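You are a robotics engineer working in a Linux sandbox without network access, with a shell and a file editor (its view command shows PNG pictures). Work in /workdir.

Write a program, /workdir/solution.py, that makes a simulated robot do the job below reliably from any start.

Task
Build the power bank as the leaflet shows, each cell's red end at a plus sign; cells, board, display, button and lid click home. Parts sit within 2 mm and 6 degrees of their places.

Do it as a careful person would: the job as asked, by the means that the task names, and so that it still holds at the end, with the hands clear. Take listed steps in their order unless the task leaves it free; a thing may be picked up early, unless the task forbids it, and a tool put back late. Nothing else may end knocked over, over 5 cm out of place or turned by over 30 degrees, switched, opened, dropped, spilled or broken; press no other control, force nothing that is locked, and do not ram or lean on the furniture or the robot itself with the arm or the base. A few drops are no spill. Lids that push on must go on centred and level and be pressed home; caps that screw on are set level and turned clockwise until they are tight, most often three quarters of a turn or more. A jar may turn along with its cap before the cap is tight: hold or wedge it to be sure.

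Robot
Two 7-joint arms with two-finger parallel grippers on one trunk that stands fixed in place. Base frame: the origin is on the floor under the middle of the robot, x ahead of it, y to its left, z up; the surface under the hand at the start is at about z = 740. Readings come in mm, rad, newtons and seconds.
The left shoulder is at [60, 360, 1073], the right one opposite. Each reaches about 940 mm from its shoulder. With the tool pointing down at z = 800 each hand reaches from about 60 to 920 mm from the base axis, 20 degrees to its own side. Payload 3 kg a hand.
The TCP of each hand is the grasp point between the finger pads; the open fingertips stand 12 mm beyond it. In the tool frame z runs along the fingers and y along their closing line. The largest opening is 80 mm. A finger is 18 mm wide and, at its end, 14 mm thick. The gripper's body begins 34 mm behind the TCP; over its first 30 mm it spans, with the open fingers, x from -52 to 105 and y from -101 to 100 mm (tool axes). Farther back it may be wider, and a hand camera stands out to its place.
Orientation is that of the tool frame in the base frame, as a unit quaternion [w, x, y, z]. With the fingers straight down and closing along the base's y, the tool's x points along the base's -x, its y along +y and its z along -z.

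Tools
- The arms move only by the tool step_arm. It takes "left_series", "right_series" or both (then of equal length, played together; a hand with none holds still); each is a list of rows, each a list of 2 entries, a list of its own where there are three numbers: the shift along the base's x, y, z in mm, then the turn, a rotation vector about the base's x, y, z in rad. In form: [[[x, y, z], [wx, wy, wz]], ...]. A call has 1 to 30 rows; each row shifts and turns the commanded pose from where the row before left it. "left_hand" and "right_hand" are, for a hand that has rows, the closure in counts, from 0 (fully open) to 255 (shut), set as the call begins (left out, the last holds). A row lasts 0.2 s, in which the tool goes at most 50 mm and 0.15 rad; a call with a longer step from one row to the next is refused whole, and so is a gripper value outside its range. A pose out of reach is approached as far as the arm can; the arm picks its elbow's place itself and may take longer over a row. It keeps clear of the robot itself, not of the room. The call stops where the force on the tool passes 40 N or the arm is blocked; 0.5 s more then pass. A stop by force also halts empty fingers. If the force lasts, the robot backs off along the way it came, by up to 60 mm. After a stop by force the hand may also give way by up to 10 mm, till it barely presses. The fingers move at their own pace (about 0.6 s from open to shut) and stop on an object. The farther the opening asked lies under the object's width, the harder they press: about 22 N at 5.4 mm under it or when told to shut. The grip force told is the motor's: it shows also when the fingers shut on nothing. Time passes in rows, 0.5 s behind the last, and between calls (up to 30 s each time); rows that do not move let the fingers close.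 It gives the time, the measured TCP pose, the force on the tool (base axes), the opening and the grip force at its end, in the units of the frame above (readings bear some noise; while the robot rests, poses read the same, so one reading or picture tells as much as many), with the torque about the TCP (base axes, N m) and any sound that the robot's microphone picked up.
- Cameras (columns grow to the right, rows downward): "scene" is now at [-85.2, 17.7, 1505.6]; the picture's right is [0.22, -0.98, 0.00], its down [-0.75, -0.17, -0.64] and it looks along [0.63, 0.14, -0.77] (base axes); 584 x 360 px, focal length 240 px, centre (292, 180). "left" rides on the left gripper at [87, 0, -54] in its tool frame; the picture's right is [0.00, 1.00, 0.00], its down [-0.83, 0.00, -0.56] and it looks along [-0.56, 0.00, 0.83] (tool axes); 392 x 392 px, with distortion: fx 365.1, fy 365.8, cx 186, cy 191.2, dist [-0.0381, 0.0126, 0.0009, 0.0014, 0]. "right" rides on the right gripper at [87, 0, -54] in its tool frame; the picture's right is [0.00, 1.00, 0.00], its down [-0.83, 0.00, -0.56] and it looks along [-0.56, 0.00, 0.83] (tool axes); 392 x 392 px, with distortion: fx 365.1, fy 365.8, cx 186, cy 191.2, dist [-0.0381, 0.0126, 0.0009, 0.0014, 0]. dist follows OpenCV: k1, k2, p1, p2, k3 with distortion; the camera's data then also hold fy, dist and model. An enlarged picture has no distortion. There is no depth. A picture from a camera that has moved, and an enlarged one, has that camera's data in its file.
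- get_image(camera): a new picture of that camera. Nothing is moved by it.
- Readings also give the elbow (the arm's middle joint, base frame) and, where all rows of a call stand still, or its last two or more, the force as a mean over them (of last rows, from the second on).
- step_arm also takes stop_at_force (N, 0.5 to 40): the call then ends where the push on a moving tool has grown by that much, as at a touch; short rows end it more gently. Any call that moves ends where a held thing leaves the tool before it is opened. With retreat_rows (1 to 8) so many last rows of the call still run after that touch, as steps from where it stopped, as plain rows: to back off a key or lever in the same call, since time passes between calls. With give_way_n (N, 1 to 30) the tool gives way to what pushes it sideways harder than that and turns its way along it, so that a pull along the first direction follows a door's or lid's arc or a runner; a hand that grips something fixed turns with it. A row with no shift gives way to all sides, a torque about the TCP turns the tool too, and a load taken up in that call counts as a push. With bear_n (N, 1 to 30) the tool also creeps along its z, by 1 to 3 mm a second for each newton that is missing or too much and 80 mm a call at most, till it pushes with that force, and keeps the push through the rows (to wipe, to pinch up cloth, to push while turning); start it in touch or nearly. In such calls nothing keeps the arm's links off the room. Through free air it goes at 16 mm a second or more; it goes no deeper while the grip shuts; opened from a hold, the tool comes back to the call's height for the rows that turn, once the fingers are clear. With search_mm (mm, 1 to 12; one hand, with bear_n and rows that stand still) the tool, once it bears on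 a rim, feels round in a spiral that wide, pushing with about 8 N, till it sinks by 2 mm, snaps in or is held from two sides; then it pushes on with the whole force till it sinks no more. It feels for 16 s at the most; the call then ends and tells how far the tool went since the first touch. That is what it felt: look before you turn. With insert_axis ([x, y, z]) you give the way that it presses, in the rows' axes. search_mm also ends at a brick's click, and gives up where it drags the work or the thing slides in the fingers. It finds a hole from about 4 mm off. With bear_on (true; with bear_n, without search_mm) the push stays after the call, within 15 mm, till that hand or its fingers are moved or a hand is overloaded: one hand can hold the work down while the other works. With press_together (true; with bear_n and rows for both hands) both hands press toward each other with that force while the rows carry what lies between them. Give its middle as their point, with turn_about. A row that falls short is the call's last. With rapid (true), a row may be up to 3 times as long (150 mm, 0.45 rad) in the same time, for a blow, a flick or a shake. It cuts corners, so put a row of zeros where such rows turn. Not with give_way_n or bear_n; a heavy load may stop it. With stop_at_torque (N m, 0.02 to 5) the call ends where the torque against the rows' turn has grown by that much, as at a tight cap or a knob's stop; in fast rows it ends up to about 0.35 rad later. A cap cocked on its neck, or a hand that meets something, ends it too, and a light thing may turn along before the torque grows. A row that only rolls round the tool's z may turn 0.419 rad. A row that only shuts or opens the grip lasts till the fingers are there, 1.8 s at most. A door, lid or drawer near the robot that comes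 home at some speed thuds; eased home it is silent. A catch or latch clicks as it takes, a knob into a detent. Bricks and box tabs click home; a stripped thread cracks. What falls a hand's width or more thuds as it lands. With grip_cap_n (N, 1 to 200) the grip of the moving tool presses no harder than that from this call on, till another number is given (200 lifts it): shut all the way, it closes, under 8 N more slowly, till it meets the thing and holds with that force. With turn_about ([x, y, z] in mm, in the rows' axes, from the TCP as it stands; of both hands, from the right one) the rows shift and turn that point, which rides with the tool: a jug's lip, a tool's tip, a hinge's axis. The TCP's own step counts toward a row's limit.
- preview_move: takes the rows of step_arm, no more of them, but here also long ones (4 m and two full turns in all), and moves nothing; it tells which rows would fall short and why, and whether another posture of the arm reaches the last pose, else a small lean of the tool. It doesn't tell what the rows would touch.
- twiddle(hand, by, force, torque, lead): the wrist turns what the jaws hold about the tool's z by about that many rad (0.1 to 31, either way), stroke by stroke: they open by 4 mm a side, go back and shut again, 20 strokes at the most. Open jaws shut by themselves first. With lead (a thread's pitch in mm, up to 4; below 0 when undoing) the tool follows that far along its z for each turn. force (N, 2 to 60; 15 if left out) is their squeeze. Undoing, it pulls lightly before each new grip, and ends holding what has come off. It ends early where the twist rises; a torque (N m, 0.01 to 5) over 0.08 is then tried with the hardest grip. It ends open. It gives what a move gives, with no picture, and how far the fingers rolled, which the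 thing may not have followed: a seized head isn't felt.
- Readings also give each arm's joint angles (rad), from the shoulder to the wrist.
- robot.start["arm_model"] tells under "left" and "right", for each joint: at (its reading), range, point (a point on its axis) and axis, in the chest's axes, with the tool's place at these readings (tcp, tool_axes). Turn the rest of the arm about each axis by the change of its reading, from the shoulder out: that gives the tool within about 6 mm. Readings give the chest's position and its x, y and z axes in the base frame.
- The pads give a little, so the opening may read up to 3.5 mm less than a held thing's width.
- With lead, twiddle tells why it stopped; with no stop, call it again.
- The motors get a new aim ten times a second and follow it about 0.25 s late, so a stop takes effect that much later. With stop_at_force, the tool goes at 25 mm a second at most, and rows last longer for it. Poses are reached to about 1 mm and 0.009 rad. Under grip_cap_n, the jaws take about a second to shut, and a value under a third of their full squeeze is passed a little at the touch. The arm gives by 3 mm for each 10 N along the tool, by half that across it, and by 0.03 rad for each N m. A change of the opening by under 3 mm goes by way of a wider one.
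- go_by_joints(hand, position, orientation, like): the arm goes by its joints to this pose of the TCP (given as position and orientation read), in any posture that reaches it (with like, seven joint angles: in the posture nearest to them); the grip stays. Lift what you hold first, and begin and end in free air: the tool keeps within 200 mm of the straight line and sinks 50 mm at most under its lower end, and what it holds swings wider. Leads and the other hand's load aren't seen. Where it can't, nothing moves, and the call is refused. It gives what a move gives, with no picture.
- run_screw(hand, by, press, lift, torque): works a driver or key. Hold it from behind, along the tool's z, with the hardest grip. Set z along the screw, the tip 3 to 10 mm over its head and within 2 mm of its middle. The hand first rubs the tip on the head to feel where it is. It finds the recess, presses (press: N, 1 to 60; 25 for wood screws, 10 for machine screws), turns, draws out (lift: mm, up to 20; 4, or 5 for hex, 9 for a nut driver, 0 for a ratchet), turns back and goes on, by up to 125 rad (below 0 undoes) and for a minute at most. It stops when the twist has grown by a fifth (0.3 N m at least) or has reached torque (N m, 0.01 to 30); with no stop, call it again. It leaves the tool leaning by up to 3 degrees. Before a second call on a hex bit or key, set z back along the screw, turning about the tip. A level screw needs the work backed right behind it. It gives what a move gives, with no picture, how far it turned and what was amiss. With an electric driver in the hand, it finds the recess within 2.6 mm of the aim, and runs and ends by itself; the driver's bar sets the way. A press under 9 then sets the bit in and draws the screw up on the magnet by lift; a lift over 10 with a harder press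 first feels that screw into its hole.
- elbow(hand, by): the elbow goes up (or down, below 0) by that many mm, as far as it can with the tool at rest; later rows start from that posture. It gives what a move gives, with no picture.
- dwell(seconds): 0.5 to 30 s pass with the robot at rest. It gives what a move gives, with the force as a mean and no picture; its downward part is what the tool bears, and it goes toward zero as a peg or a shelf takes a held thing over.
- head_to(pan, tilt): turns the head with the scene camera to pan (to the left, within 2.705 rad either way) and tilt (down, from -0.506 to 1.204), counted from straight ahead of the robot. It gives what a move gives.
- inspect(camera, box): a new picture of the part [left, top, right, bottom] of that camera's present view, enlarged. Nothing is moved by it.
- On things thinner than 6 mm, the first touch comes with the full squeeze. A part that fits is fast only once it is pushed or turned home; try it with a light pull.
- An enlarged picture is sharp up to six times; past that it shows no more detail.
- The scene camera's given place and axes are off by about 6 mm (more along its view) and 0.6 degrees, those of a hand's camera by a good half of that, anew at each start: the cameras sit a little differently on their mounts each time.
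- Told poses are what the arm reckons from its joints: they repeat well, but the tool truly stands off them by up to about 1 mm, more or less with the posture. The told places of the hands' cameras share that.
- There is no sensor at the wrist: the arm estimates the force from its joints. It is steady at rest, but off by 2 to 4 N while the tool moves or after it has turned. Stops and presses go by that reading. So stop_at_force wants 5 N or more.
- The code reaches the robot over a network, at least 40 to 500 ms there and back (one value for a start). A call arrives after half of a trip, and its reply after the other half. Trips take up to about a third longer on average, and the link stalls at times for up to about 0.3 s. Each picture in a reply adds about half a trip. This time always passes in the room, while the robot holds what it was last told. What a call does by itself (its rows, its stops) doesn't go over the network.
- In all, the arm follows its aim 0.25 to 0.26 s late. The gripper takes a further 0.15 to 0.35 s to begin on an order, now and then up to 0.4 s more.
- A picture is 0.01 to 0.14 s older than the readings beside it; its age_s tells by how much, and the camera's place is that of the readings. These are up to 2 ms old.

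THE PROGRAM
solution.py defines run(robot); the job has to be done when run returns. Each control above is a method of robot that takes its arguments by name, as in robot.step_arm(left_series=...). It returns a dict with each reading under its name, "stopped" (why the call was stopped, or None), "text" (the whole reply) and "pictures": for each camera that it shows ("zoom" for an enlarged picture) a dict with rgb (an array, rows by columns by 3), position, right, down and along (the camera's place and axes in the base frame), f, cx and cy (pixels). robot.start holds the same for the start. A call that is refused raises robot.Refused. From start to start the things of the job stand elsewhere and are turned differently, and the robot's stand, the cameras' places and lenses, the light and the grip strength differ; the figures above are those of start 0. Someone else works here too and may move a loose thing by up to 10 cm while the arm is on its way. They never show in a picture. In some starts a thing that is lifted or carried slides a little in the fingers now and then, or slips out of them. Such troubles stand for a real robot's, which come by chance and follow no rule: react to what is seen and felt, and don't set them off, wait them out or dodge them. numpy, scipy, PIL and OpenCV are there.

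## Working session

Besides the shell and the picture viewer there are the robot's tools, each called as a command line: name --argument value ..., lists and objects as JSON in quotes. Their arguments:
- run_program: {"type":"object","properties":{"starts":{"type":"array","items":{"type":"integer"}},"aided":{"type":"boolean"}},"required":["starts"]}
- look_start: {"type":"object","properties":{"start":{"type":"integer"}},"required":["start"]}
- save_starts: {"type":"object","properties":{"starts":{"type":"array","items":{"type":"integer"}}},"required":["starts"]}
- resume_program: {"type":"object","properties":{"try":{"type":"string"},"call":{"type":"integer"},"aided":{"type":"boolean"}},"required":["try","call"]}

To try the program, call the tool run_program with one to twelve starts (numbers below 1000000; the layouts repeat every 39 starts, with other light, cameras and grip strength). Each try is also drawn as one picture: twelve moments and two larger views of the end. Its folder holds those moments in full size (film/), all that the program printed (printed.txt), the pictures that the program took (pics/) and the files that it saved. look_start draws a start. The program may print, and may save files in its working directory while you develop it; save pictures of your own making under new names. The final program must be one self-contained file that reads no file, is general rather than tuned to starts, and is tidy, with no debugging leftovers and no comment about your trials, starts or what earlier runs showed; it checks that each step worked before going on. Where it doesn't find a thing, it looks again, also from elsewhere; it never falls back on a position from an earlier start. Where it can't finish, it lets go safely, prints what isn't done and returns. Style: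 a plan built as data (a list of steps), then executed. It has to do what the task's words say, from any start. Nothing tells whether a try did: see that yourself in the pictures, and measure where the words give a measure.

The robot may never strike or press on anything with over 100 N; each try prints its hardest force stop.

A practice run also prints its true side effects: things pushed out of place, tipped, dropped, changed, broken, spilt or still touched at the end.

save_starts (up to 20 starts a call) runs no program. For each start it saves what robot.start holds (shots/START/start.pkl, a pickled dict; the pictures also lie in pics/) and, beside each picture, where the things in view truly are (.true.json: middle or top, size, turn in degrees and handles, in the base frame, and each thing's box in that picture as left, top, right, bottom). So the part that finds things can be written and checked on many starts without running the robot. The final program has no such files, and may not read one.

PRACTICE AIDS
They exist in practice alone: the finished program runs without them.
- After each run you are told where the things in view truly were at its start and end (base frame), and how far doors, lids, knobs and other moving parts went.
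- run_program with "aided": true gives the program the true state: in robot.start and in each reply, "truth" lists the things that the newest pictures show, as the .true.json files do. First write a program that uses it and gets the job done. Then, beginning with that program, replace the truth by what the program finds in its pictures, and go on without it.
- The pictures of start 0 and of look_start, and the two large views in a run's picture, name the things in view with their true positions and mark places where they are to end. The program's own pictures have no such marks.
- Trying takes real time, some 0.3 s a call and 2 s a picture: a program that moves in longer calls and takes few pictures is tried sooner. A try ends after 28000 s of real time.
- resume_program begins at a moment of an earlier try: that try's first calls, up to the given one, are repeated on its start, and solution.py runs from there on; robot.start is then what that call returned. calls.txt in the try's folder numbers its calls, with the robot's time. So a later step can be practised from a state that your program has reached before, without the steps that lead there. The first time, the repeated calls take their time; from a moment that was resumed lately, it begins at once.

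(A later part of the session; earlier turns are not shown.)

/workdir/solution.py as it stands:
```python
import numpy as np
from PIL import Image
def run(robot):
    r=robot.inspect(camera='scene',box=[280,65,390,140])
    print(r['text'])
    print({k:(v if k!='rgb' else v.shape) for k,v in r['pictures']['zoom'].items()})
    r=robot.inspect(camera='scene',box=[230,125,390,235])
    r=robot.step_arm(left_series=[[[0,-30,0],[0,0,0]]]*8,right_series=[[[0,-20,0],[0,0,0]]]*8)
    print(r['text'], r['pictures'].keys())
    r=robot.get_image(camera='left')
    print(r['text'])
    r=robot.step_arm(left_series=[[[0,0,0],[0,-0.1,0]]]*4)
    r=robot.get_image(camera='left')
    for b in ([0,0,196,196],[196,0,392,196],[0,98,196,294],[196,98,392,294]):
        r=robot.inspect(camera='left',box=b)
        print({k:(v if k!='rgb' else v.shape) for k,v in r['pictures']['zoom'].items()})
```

View /workdir/runs/004_start0/film.png

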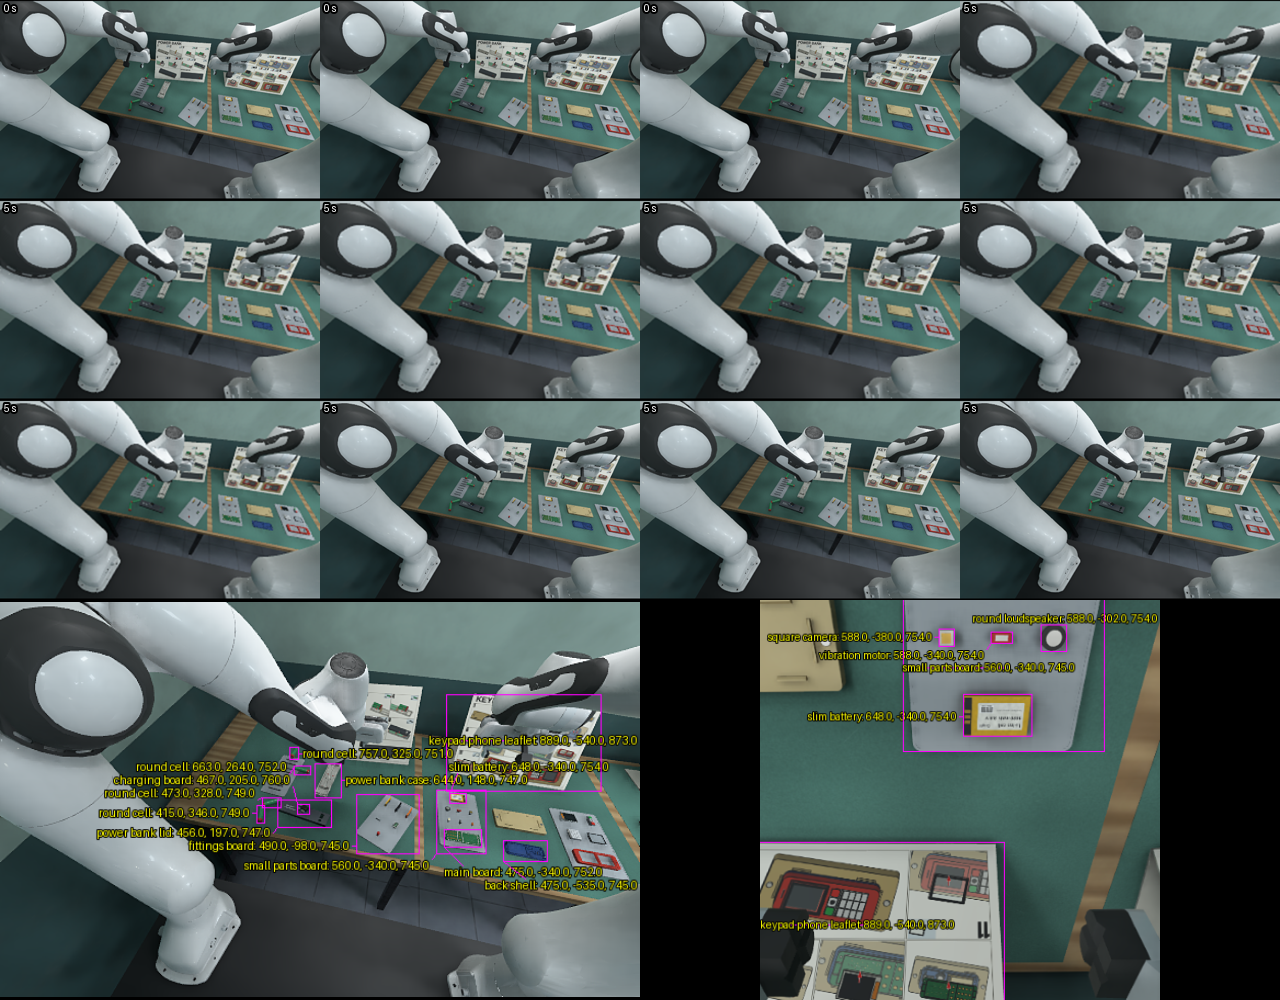

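```bash
cd /workdir; mkdir -p tmp; cat > mont.py <<'E'
import sys
from PIL import Image, ImageDraw
def mont(files,out,cols=3,rot=0,scale=1.0,label=True):
    ims=[Image.open(f).convert('RGB').rotate(rot,expand=True) for f in files]
    if scale!=1: ims=[i.resize((int(i.width*scale),int(i.height*scale)),Image.LANCZOS) for i in ims]
    w=max(i.width for i in ims);h=max(i.height for i in ims)
    rows=(len(ims)+cols-1)//cols
    M=Image.new('RGB',(w*cols,h*rows))
    for k,i in enumerate(ims):
        if label: ImageDraw.Draw(i).text((2,2),'/'.join(files[k].split('/')[-3:]).replace('/pics',''),fill=(255,255,0))
        M.paste(i,((k%cols)*w,(k//cols)*h))
    M.save(out)
if __name__=='__main__':
    mont(sys.argv[5:],sys.argv[1],int(sys.argv[2]),int(sys.argv[3]),float(sys.argv[4]))
E
P=runs/004_start0/pics; python3 mont.py tmp/m.png 2 0 1 $P/001_zoom.png $P/002_zoom.png $P/004_left.png $P/006_left.png
```

```text
(no output)
```

View /workdir/tmp/m.png

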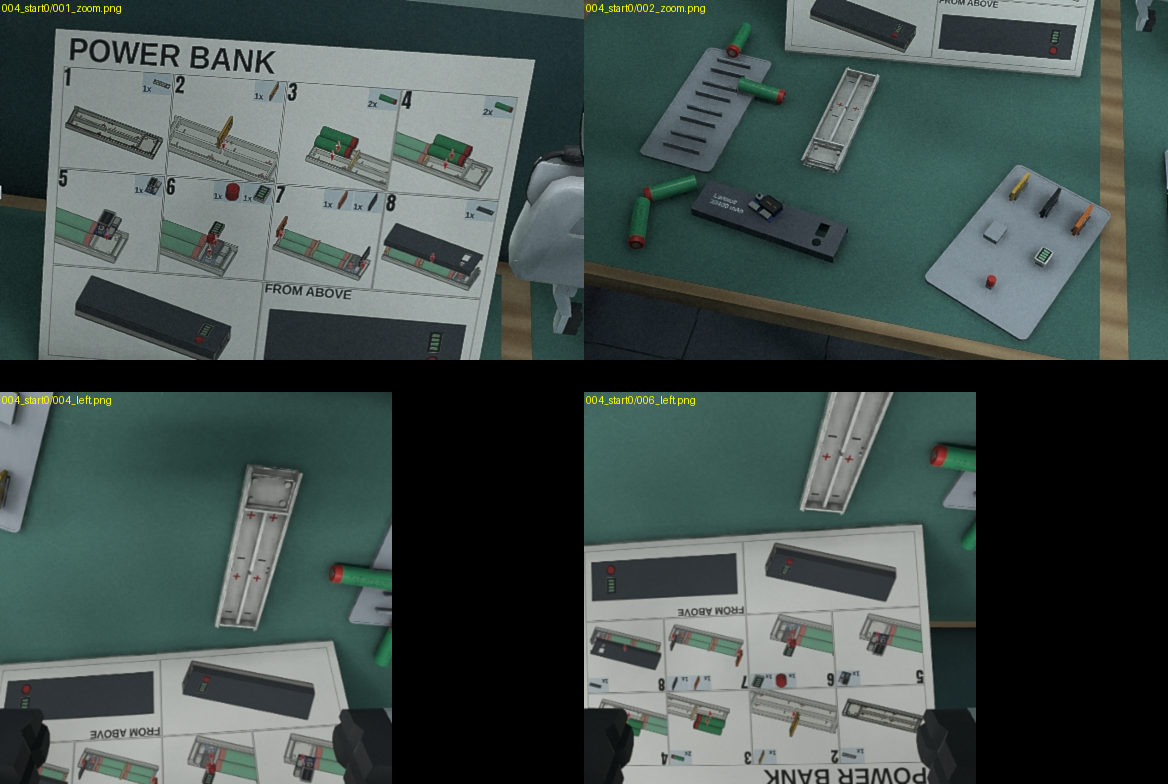

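```bash
cd /workdir; mkdir -p dev; cat > dev/xlib.py <<'E'
import numpy as np, cv2, time
from scipy.spatial.transform import Rotation as Rot
from PIL import Image
DOWN=np.array([[-1.,0,0],[0,1,0],[0,0,-1]])
CAM_P=np.array([87.,0,-54]); CAM_R=np.array([[0,1,0],[-0.8262,0,-0.5634],[-0.5634,0,0.8262]]).T
def Rz(a): return Rot.from_euler('z',a,degrees=True).as_matrix()
def Ry(a): return Rot.from_euler('y',a,degrees=True).as_matrix()
def Rx(a): return Rot.from_euler('x',a,degrees=True).as_matrix()
def q2R(q): return Rot.from_quat([q[1],q[2],q[3],q[0]]).as_matrix()
class X:
    def __init__(s,robot):
        s.r=robot; s.last=robot.start; s.n=0
        s.cmd={h:s.pose(h) for h in('left','right')}
    def pose(s,h): return np.array(s.last[h+'_position'],float),q2R(s.last[h+'_orientation'])
    def rows(s,h,p,R,v=45,w=0.14):
        p0,R0=s.cmd[h]; d=np.array(p,float)-p0; rv=Rot.from_matrix(R@R0.T).as_rotvec()
        n=int(max(1,np.ceil(np.linalg.norm(d)/v),np.ceil(np.linalg.norm(rv)/w)))
        return [[list(map(float,d/n)),list(map(float,rv/n))]]*n
    def go(s,h,p,R=None,v=45,w=0.14,grip=None,**kw):
        if R is None: R=s.cmd[h][1]
        rows=s.rows(h,p,R,v,w)
        if grip is not None: kw[h+'_hand']=int(grip)
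        for i in range(0,len(rows),30):
            s.last=s.r.step_arm(**{h+'_series':rows[i:i+30]},**kw)
            if s.last['stopped']: break
        s.cmd[h]=(np.array(p,float),R)
        e=s.pose(h)[0]-p
        if s.last['stopped'] or np.linalg.norm(e)>3:
            print('go',h,np.round(p,1),'stopped',s.last['stopped'],'err',np.round(e,1)); s.cmd[h]=s.pose(h)
        return s.last
    def grip(s,h,c,n=1,**kw):
        s.last=s.r.step_arm(**{h+'_series':[[[0,0,0],[0,0,0]]]*n,h+'_hand':int(c)},**kw); return s.last
    def campose(s,target,dist,yaw,pitch):
        R=Rz(yaw)@Ry(-pitch)@DOWN
        al=R@CAM_R[:,2]
        return np.array(target,float)-al*dist-R@CAM_P,R
    def look(s,h,target,dist,yaw=0,pitch=0):
        s.go(h,*s.campose(target,dist,yaw,pitch))
    def zoom(s,h,target,half,name=None):
        p,R=s.pose(h); c=p+R@CAM_P; q=(R@CAM_R).T@(np.array(target,float)-c)
        u=186+365*q[0]/q[2]; v=191+365*q[1]/q[2]; r=365*half/q[2]
        b=[int(max(0,u-r)),int(max(0,v-r)),int(min(392,u+r)),int(min(392,v+r))]
        z=s.r.inspect(camera=h,box=b)['pictures']['zoom']
        return z
E
cat dev/xlib.py > solution.py; cat >> solution.py <<'E'
def run(robot):
    x=X(robot)
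    x.go('right',[550,-450,1000])
    x.go('left',[600,50,1000],Ry(-35)@DOWN)
    r=robot.get_image(camera='left')
    for j in (0,1):
      for i in range(4):
        u=25+i*88; v=170-j*80
        robot.inspect(camera='left',box=[u,v,u+100,v+100])
    c=[644,148,747]
    x.look('left',c,230,0,-20)
    robot.get_image(camera='left')
    d=Rz(173)[:,0]
    for k in(-70,-25,25,70): x.zoom('left',c+k*d,30)
    x.look('left',c,200,80,0)
    robot.get_image(camera='left')
    for k in(-70,-25,25,70): x.zoom('left',c+k*d,30)
    x.look('left',c,200,0,15)
    robot.get_image(camera='left')
    for k in(-70,-25,25,70): x.zoom('left',c+k*d,30)
E
```

```text
(no output)
```

run_program --starts '[0]'

```text
start 0: the program ran to its end; ended at 16 s after 29 calls; force stops 0; side effects: none; picture: runs/005_start0/film.png
truly, at the start (base frame, mm): power bank case middle [644.0, 148.0, 747.0], turned 173.0 degrees; contact bridge middle [571.0, -90.0, 752.0], turned -115.0 degrees; port plate middle [553.0, -128.0, 753.0], turned -115.0 degrees; round cell middle [473.0, 328.0, 749.0], turned 124.0 degrees; round cell middle [415.0, 346.0, 749.0], turned -165.0 degrees; round cell middle [663.0, 264.0, 752.0], turned -96.0 degrees; round cell middle [757.0, 325.0, 751.0], turned 179.0 degrees; charging board middle [467.0, 205.0, 760.0], turned 152.0 degrees; power bank lid middle [456.0, 197.0, 747.0], turned -99.0 degrees; round loudspeaker middle [588.0, -302.0, 754.0], turned -90.0 degrees; slim battery middle [648.0, -340.0, 754.0], turned -90.0 degrees; vibration motor middle [588.0, -340.0, 754.0], turned -90.0 degrees; small parts board middle [560.0, -340.0, 745.0], turned -90.0 degrees; cell board middle [626.0, 329.0, 746.0], turned -96.0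 degrees; fittings board middle [490.0, -98.0, 745.0], turned -115.0 degrees; main board middle [475.0, -340.0, 752.0], turned -90.0 degrees
truly, at the end (base frame, mm): power bank case middle [644.0, 148.0, 747.0], turned 173.0 degrees; round cell middle [473.0, 328.0, 749.0], turned 124.0 degrees; round cell middle [415.0, 346.0, 749.0], turned -165.0 degrees; round cell middle [663.0, 264.0, 752.0], turned -96.0 degrees; round cell middle [757.0, 325.0, 751.0], turned 179.0 degrees; charging board middle [467.0, 205.0, 760.0], turned 152.0 degrees; power bank lid middle [456.0, 197.0, 747.0], turned -99.0 degrees; cell board middle [626.0, 329.0, 746.0], turned -96.0 degrees; microphone middle [538.0, -380.0, 753.0], turned -90.0 degrees; square camera middle [588.0, -380.0, 754.0], turned -90.0 degrees; earpiece middle [538.0, -340.0, 753.0], turned -90.0 degrees; vibration motor middle [588.0, -340.0, 754.0], turned -90.0 degrees; small parts board middle [560.0, -340.0, 745.0], turned -90.0 degrees; main board middle [475.0, -340.0, 752.0], turned -90.0 degrees; back shell middle [475.0, -535.0, 745.0], turned -90.0 degrees; slim battery middle [648.0, -340.0, 754.0], turned -90.0 degrees
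```

```bash
cd /workdir; P=runs/005_start0/pics; ls $P/*.png | tr '\n' ' '; python3 mont.py tmp/m.png 4 180 1 $(ls $P/*zoom.png | head -8 | tac); python3 mont.py tmp/m2.png 4 0 1 $(ls $P/*zoom.png | tail -12)
```

```text
runs/005_start0/pics/000_left.png runs/005_start0/pics/000_right.png runs/005_start0/pics/000_scene.png runs/005_start0/pics/003_left.png runs/005_start0/pics/004_zoom.png runs/005_start0/pics/005_zoom.png runs/005_start0/pics/006_zoom.png runs/005_start0/pics/007_zoom.png runs/005_start0/pics/008_zoom.png runs/005_start0/pics/009_zoom.png runs/005_start0/pics/011_zoom.png runs/005_start0/pics/012_zoom.png runs/005_start0/pics/014_left.png runs/005_start0/pics/015_zoom.png runs/005_start0/pics/016_zoom.png runs/005_start0/pics/017_zoom.png runs/005_start0/pics/018_zoom.png runs/005_start0/pics/021_left.png runs/005_start0/pics/022_zoom.png runs/005_start0/pics/023_zoom.png runs/005_start0/pics/024_zoom.png runs/005_start0/pics/025_zoom.png runs/005_start0/pics/027_left.png runs/005_start0/pics/028_zoom.png runs/005_start0/pics/029_zoom.png runs/005_start0/pics/030_zoom.png runs/005_start0/pics/031_zoom.png 
```

View /workdir/tmp/m.png

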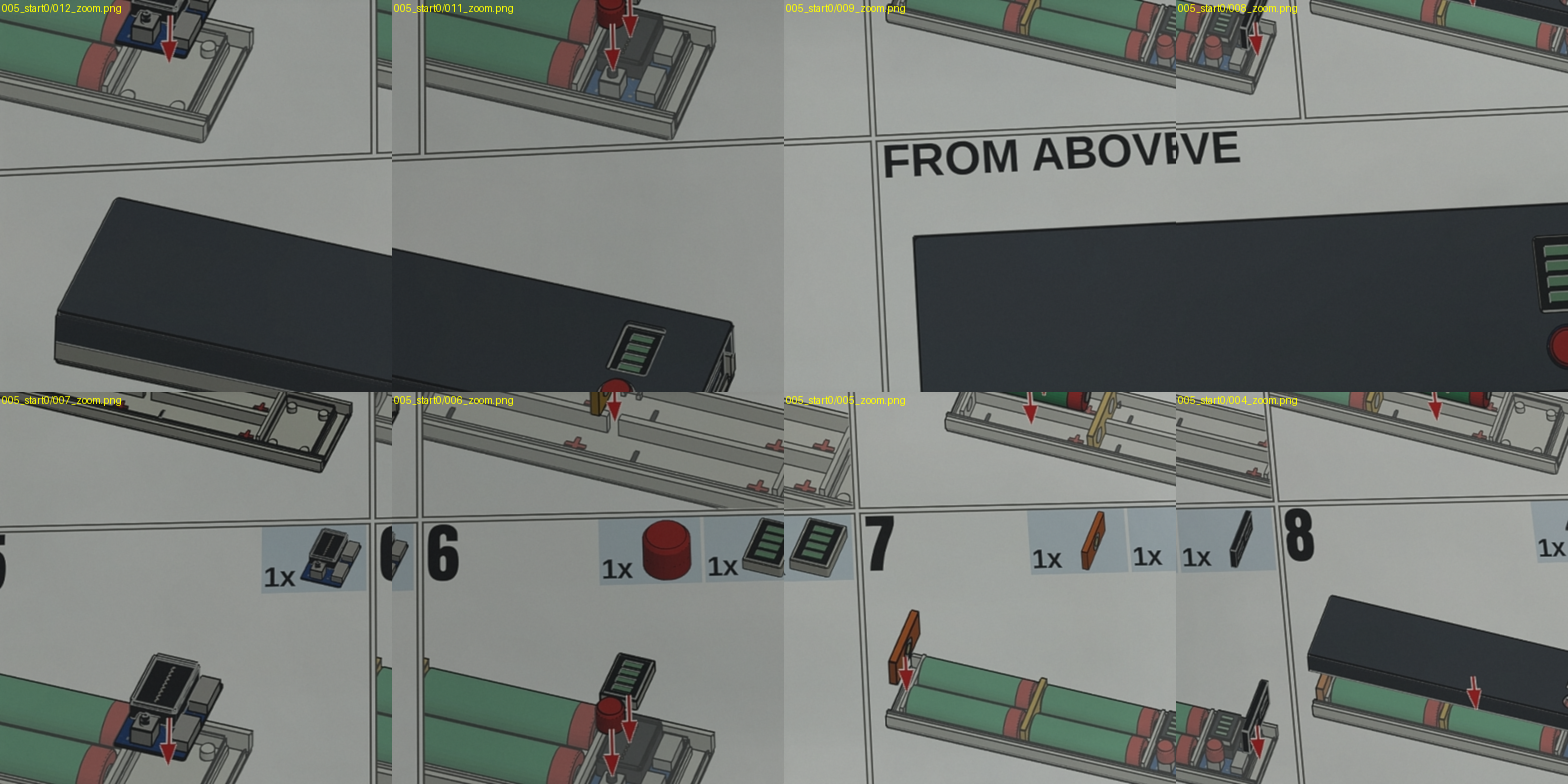

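View /workdir/tmp/m2.png

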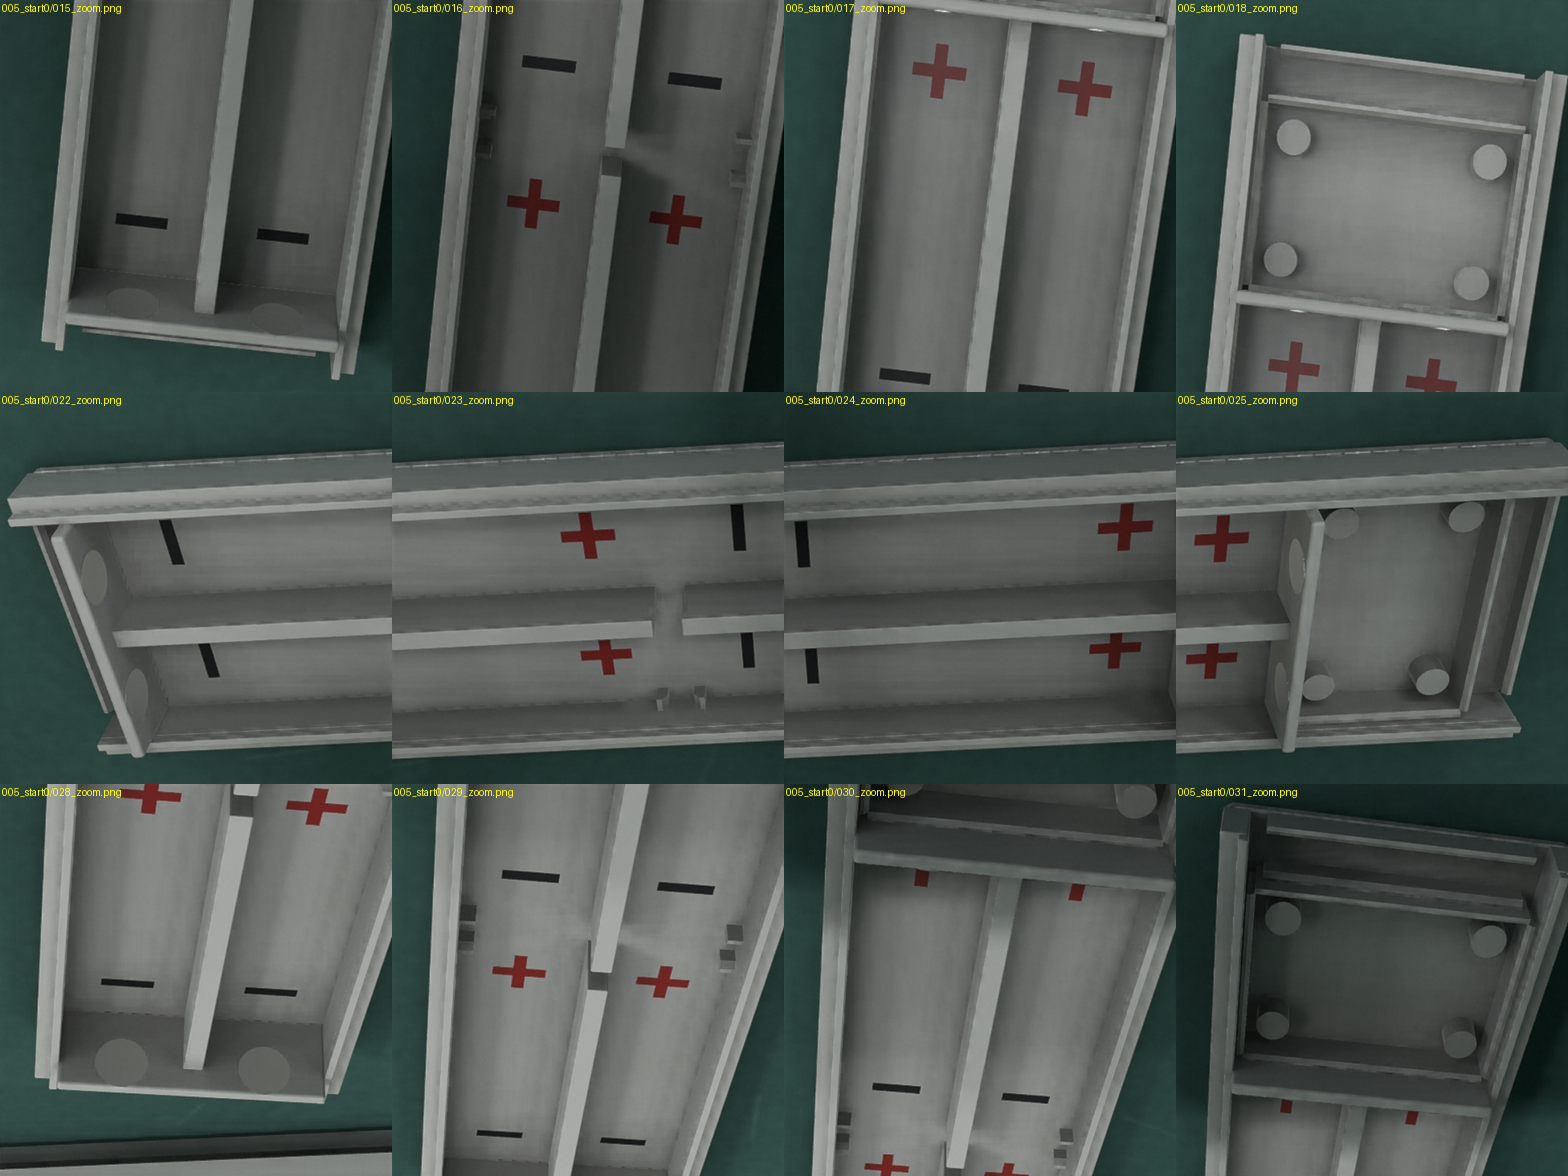

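```bash
cd /workdir; cat dev/xlib.py > solution.py; cat >> solution.py <<'E'
def run(robot):
    x=X(robot)
    x.go('right',[550,-450,1000])
    x.go('left',[600,50,1050],Ry(-40)@DOWN)
    r=robot.get_image(camera='left')
    for i in range(4):
        u=25+i*88; v=205
        robot.inspect(camera='left',box=[u,v,u+100,v+100])
    c=[467,205,760]
    for yaw,pitch in ((0,-34),(-28,10),(-118+180,10),(-70,10)):
        x.look('left',c,200,yaw,pitch)
        x.zoom('left',c,25)
    x.go('left',[500,400,1000],DOWN)
    th={'bridge':[571,-90,752],'port':[553,-128,753],'torch':[535.5,-166,753]}
    fb=np.array([490,-98,755.]);R=Rz(-115)
    th['disp']=fb+R@[30,-5,0]; th['button']=fb+R@[0,-72,0]
    for yaw,pitch in ((-25,-34),(65,10),(-115,10)):
        x.look('right',[553,-128,753],200,yaw,pitch)
        robot.get_image(camera='right')
        for k in ('bridge','port','torch'): x.zoom('right',th[k],27)
    x.look('right',fb+R@[0,-35,0],200,0,0)
    for k in ('disp','button'): x.zoom('right',th[k],18)
    x.zoom('right',fb+R@[-30,-5,0],18)
E
```

```text
(no output)
```

run_program --starts '[0]'

```text
start 0: the program ran to its end; ended at 37 s after 35 calls; force stops 0; side effects: none; picture: runs/006_start0/film.png
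truly, at the start (base frame, mm): power bank case middle [644.0, 148.0, 747.0], turned 173.0 degrees; contact bridge middle [571.0, -90.0, 752.0], turned -115.0 degrees; port plate middle [553.0, -128.0, 753.0], turned -115.0 degrees; round cell middle [473.0, 328.0, 749.0], turned 124.0 degrees; round cell middle [415.0, 346.0, 749.0], turned -165.0 degrees; round cell middle [663.0, 264.0, 752.0], turned -96.0 degrees; round cell middle [757.0, 325.0, 751.0], turned 179.0 degrees; charging board middle [467.0, 205.0, 760.0], turned 152.0 degrees; power bank lid middle [456.0, 197.0, 747.0], turned -99.0 degrees; round loudspeaker middle [588.0, -302.0, 754.0], turned -90.0 degrees; slim battery middle [648.0, -340.0, 754.0], turned -90.0 degrees; vibration motor middle [588.0, -340.0, 754.0], turned -90.0 degrees; small parts board middle [560.0, -340.0, 745.0], turned -90.0 degrees; cell board middle [626.0, 329.0, 746.0], turned -96.0 degrees; fittings board middle [490.0, -98.0, 745.0], turned -115.0 degrees; main board middle [475.0, -340.0, 752.0], turned -90.0 degrees
truly, at the end (base frame, mm): power bank case middle [644.0, 148.0, 747.0], turned 173.0 degrees; contact bridge middle [571.0, -90.0, 752.0], turned -115.0 degrees; port plate middle [553.0, -128.0, 753.0], turned -115.0 degrees; torch plate middle [535.0, -166.0, 753.0], turned -115.0 degrees; round cell middle [473.0, 328.0, 749.0], turned 124.0 degrees; round cell middle [415.0, 346.0, 749.0], turned -165.0 degrees; round cell middle [663.0, 264.0, 752.0], turned -96.0 degrees; round cell middle [757.0, 325.0, 751.0], turned 179.0 degrees; charging board middle [467.0, 205.0, 760.0], turned 152.0 degrees; charge display middle [472.0, -123.0, 754.0], turned -115.0 degrees; button cap middle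 [425.0, -68.0, 756.0], turned -115.0 degrees; power bank lid middle [456.0, 197.0, 747.0], turned -99.0 degrees; fittings board middle [490.0, -98.0, 745.0], turned -115.0 degrees; torch lamp middle [538.0, -302.0, 754.0], turned -90.0 degrees; round loudspeaker middle [588.0, -302.0, 754.0], turned -90.0 degrees; earpiece middle [538.0, -340.0, 753.0], turned -90.0 degrees
go right [432.6 -83.2 866.2] stopped None err [87.  -3.3 -5.3]
```

```bash
cd /workdir; P=$(ls -d runs/*_start0 | tail -1)/pics; cat $P/../printed.txt; python3 mont.py tmp/m.png 4 180 1 $(ls $P/*zoom.png | head -8 | tac); python3 mont.py tmp/m2.png 4 180 1 $(ls $P/*zoom.png | tail -12)
```

```text
go right [432.6 -83.2 866.2] stopped None err [87.  -3.3 -5.3]
```

View /workdir/tmp/m.png

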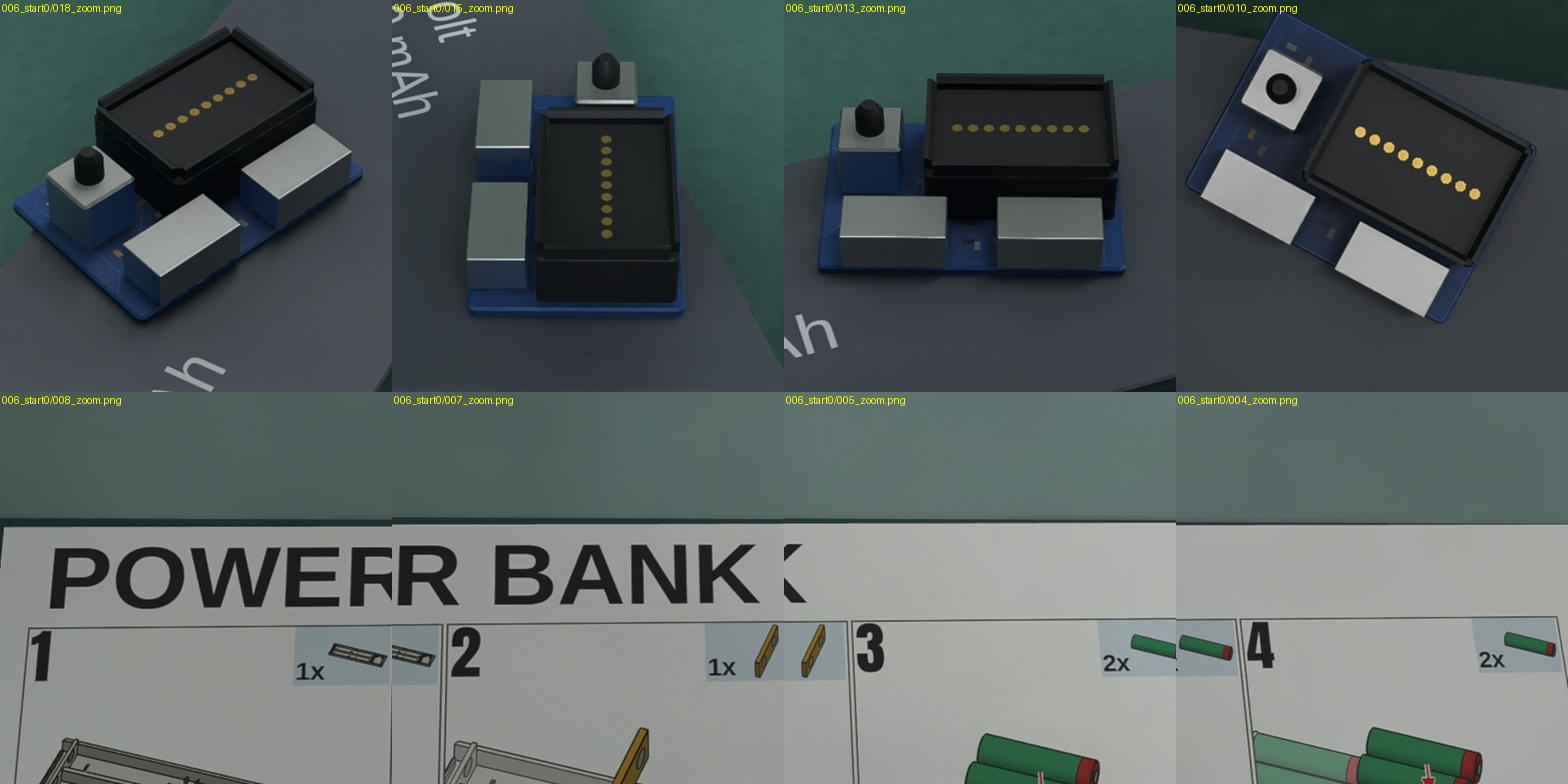

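View /workdir/tmp/m2.png

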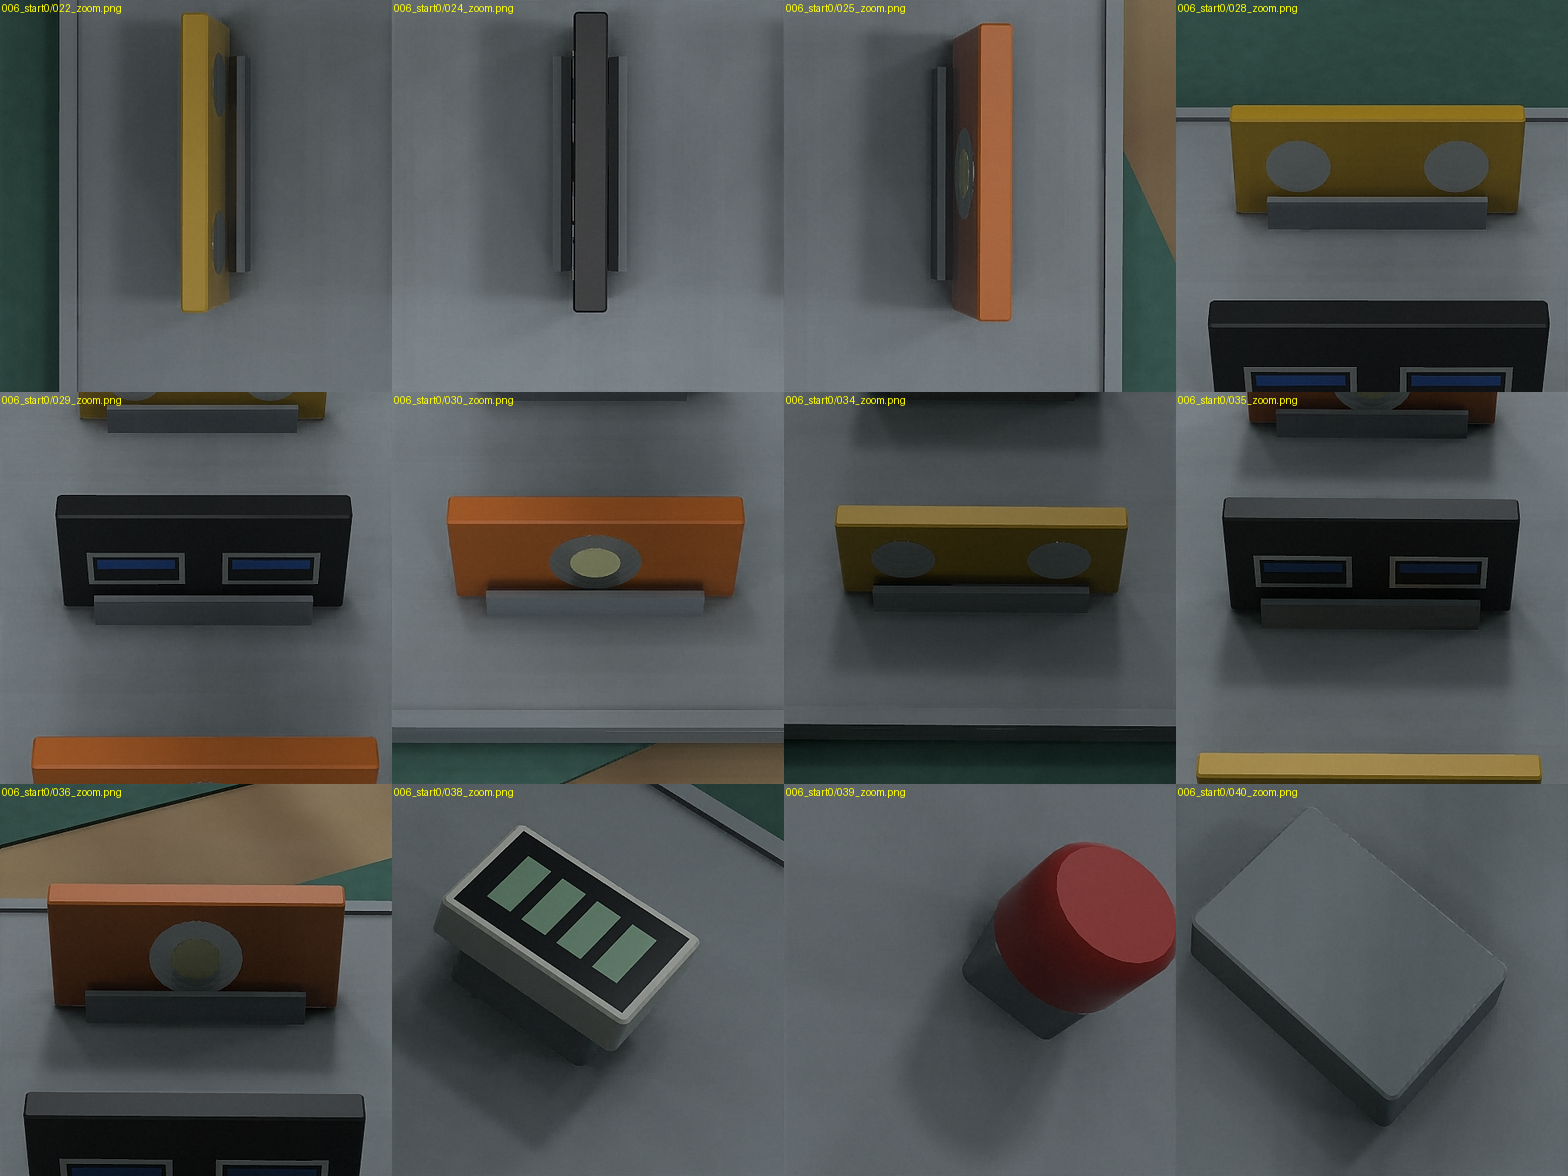

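```bash
cd /workdir; cat > dev/layouts.py <<'E'
import json, numpy as np, cv2
def truth(s):
    T={}
    for c in ('scene','left','right'):
        for t in json.load(open(f'/workdir/shots/{s}/pics/000_{c}.true.json'))['things']:
            T[(t['name'],tuple(t['centre']))]=t
    return list(T.values())
if __name__=='__main__':
    col={'power bank case':(255,255,255),'round cell':(0,220,0),'charging board':(255,80,0),'power bank lid':(90,90,90),'contact bridge':(0,220,255),'port plate':(0,0,0),'torch plate':(0,120,255),'button cap':(0,0,255),'charge display':(200,255,200)}
    W,H=300,190;M=np.full((H*7,W*6,3),(70,90,50),np.uint8)
    for s in range(39):
        ox,oy=(s%6)*W,(s//6)*H
        T=sorted(truth(s),key=lambda t:(t['name'] in col,t['centre'][2]))
        for t in T:
            a=np.radians(t['yaw']);R=np.array([[np.cos(a),-np.sin(a)],[np.sin(a),np.cos(a)]])
            c=np.array([[1,1],[1,-1],[-1,-1],[-1,1]])*np.array(t['size'][:2])/2@R.T+t['centre'][:2]
            px=np.c_[(520-c[:,1])*.3,(950-c[:,0])*.3]
            sub=M[oy:oy+H,ox:ox+W]
            cv2.fillPoly(sub,[np.int32(px*16)],col.get(t['name'],(150,150,150)),cv2.LINE_AA,4)
            if t['name']=='power bank case':
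                e=t['centre'][:2]+R[:,0]*75; cv2.circle(sub,(int((520-e[1])*.3),int((950-e[0])*.3)),3,(0,0,255),-1)
        cv2.putText(M,str(s),(ox+3,oy+14),0,.5,(0,255,255));cv2.rectangle(M,(ox,oy),(ox+W,oy+H),(0,0,0))
    cv2.imwrite('/workdir/tmp/lay.png',M)
    import collections
    A=collections.defaultdict(list)
    for s in range(39):
        for t in truth(s): A[t['name']].append(t['centre']+[t['yaw'],t['tilt']])
    for k,v in A.items():
        v=np.array(v); print(k,len(v),v.min(0),v.max(0))
E
python3 dev/layouts.py; python3 mont.py tmp/m.png 3 0 1 shots/{2,4,9,13,17,22,26,29,37}/pics/000_scene.png
```

```text
power bank case 39 [ 446.  -96.  747. -170.    0.] [831. 151. 747. 180.   0.]
contact bridge 39 [ 571. -259.  752. -122.    0.] [831. -27. 752. -55.   0.]
port plate 39 [ 553. -299.  753. -122.    0.] [813. -69. 753. -55.   0.]
round cell 156 [ 388.   11.  749. -174.    0.] [879. 519. 753. 179. 158.]
charging board 39 [ 376. -374.  747. -169.    0.] [836. 274. 760. 161.  10.]
power bank lid 39 [ 403. -155.  747. -143.    0.] [739. 197. 747. 149.   0.]
round loudspeaker 30 [ 588. -452.  754.  -90.    0.] [ 738. -302.  754.  -90.    0.]
slim battery 7 [ 648. -490.  754.  -90.    0.] [ 698. -340.  754.  -90.    0.]
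vibration motor 8 [ 588. -490.  754.  -90.    0.] [ 688. -340.  754.  -90.    0.]
small parts board 6 [ 560. -440.  745.  -90.    0.] [ 610. -340.  745.  -90.    0.]
cell board 23 [ 528.  137.  746. -100.    0.] [710. 374. 746. -66.   0.]
fittings board 25 [ 490. -275.  745. -122.    0.] [700. -71. 745. -66.   0.]
main board 23 [ 475. -490.  752.  -90.    0.] [ 625. -340.  752.  -90.    0.]
torch plate 38 [ 569. -338.  753. -122.    0.] [ 819. -111.  753.  -55.    0.]
charge display 35 [ 529. -306.  754. -122.    0.] [ 751. -101.  754.  -55.    0.]
button cap 27 [ 456. -257.  756. -122.    0.] [685. -73. 756. -55.   0.]
torch lamp 33 [ 538. -452.  754.  -90.    0.] [ 688. -302.  754.  -90.    0.]
earpiece 14 [ 538. -490.  753.  -90.    0.] [ 688. -340.  753.  -90.    0.]
power bank leaflet 3 [874. -38. 873. -99.   0.] [917. 133. 873. -80.   0.]
microphone 1 [ 688. -480.  753.  -90.    0.] [ 688. -480.  753.  -90.    0.]
```

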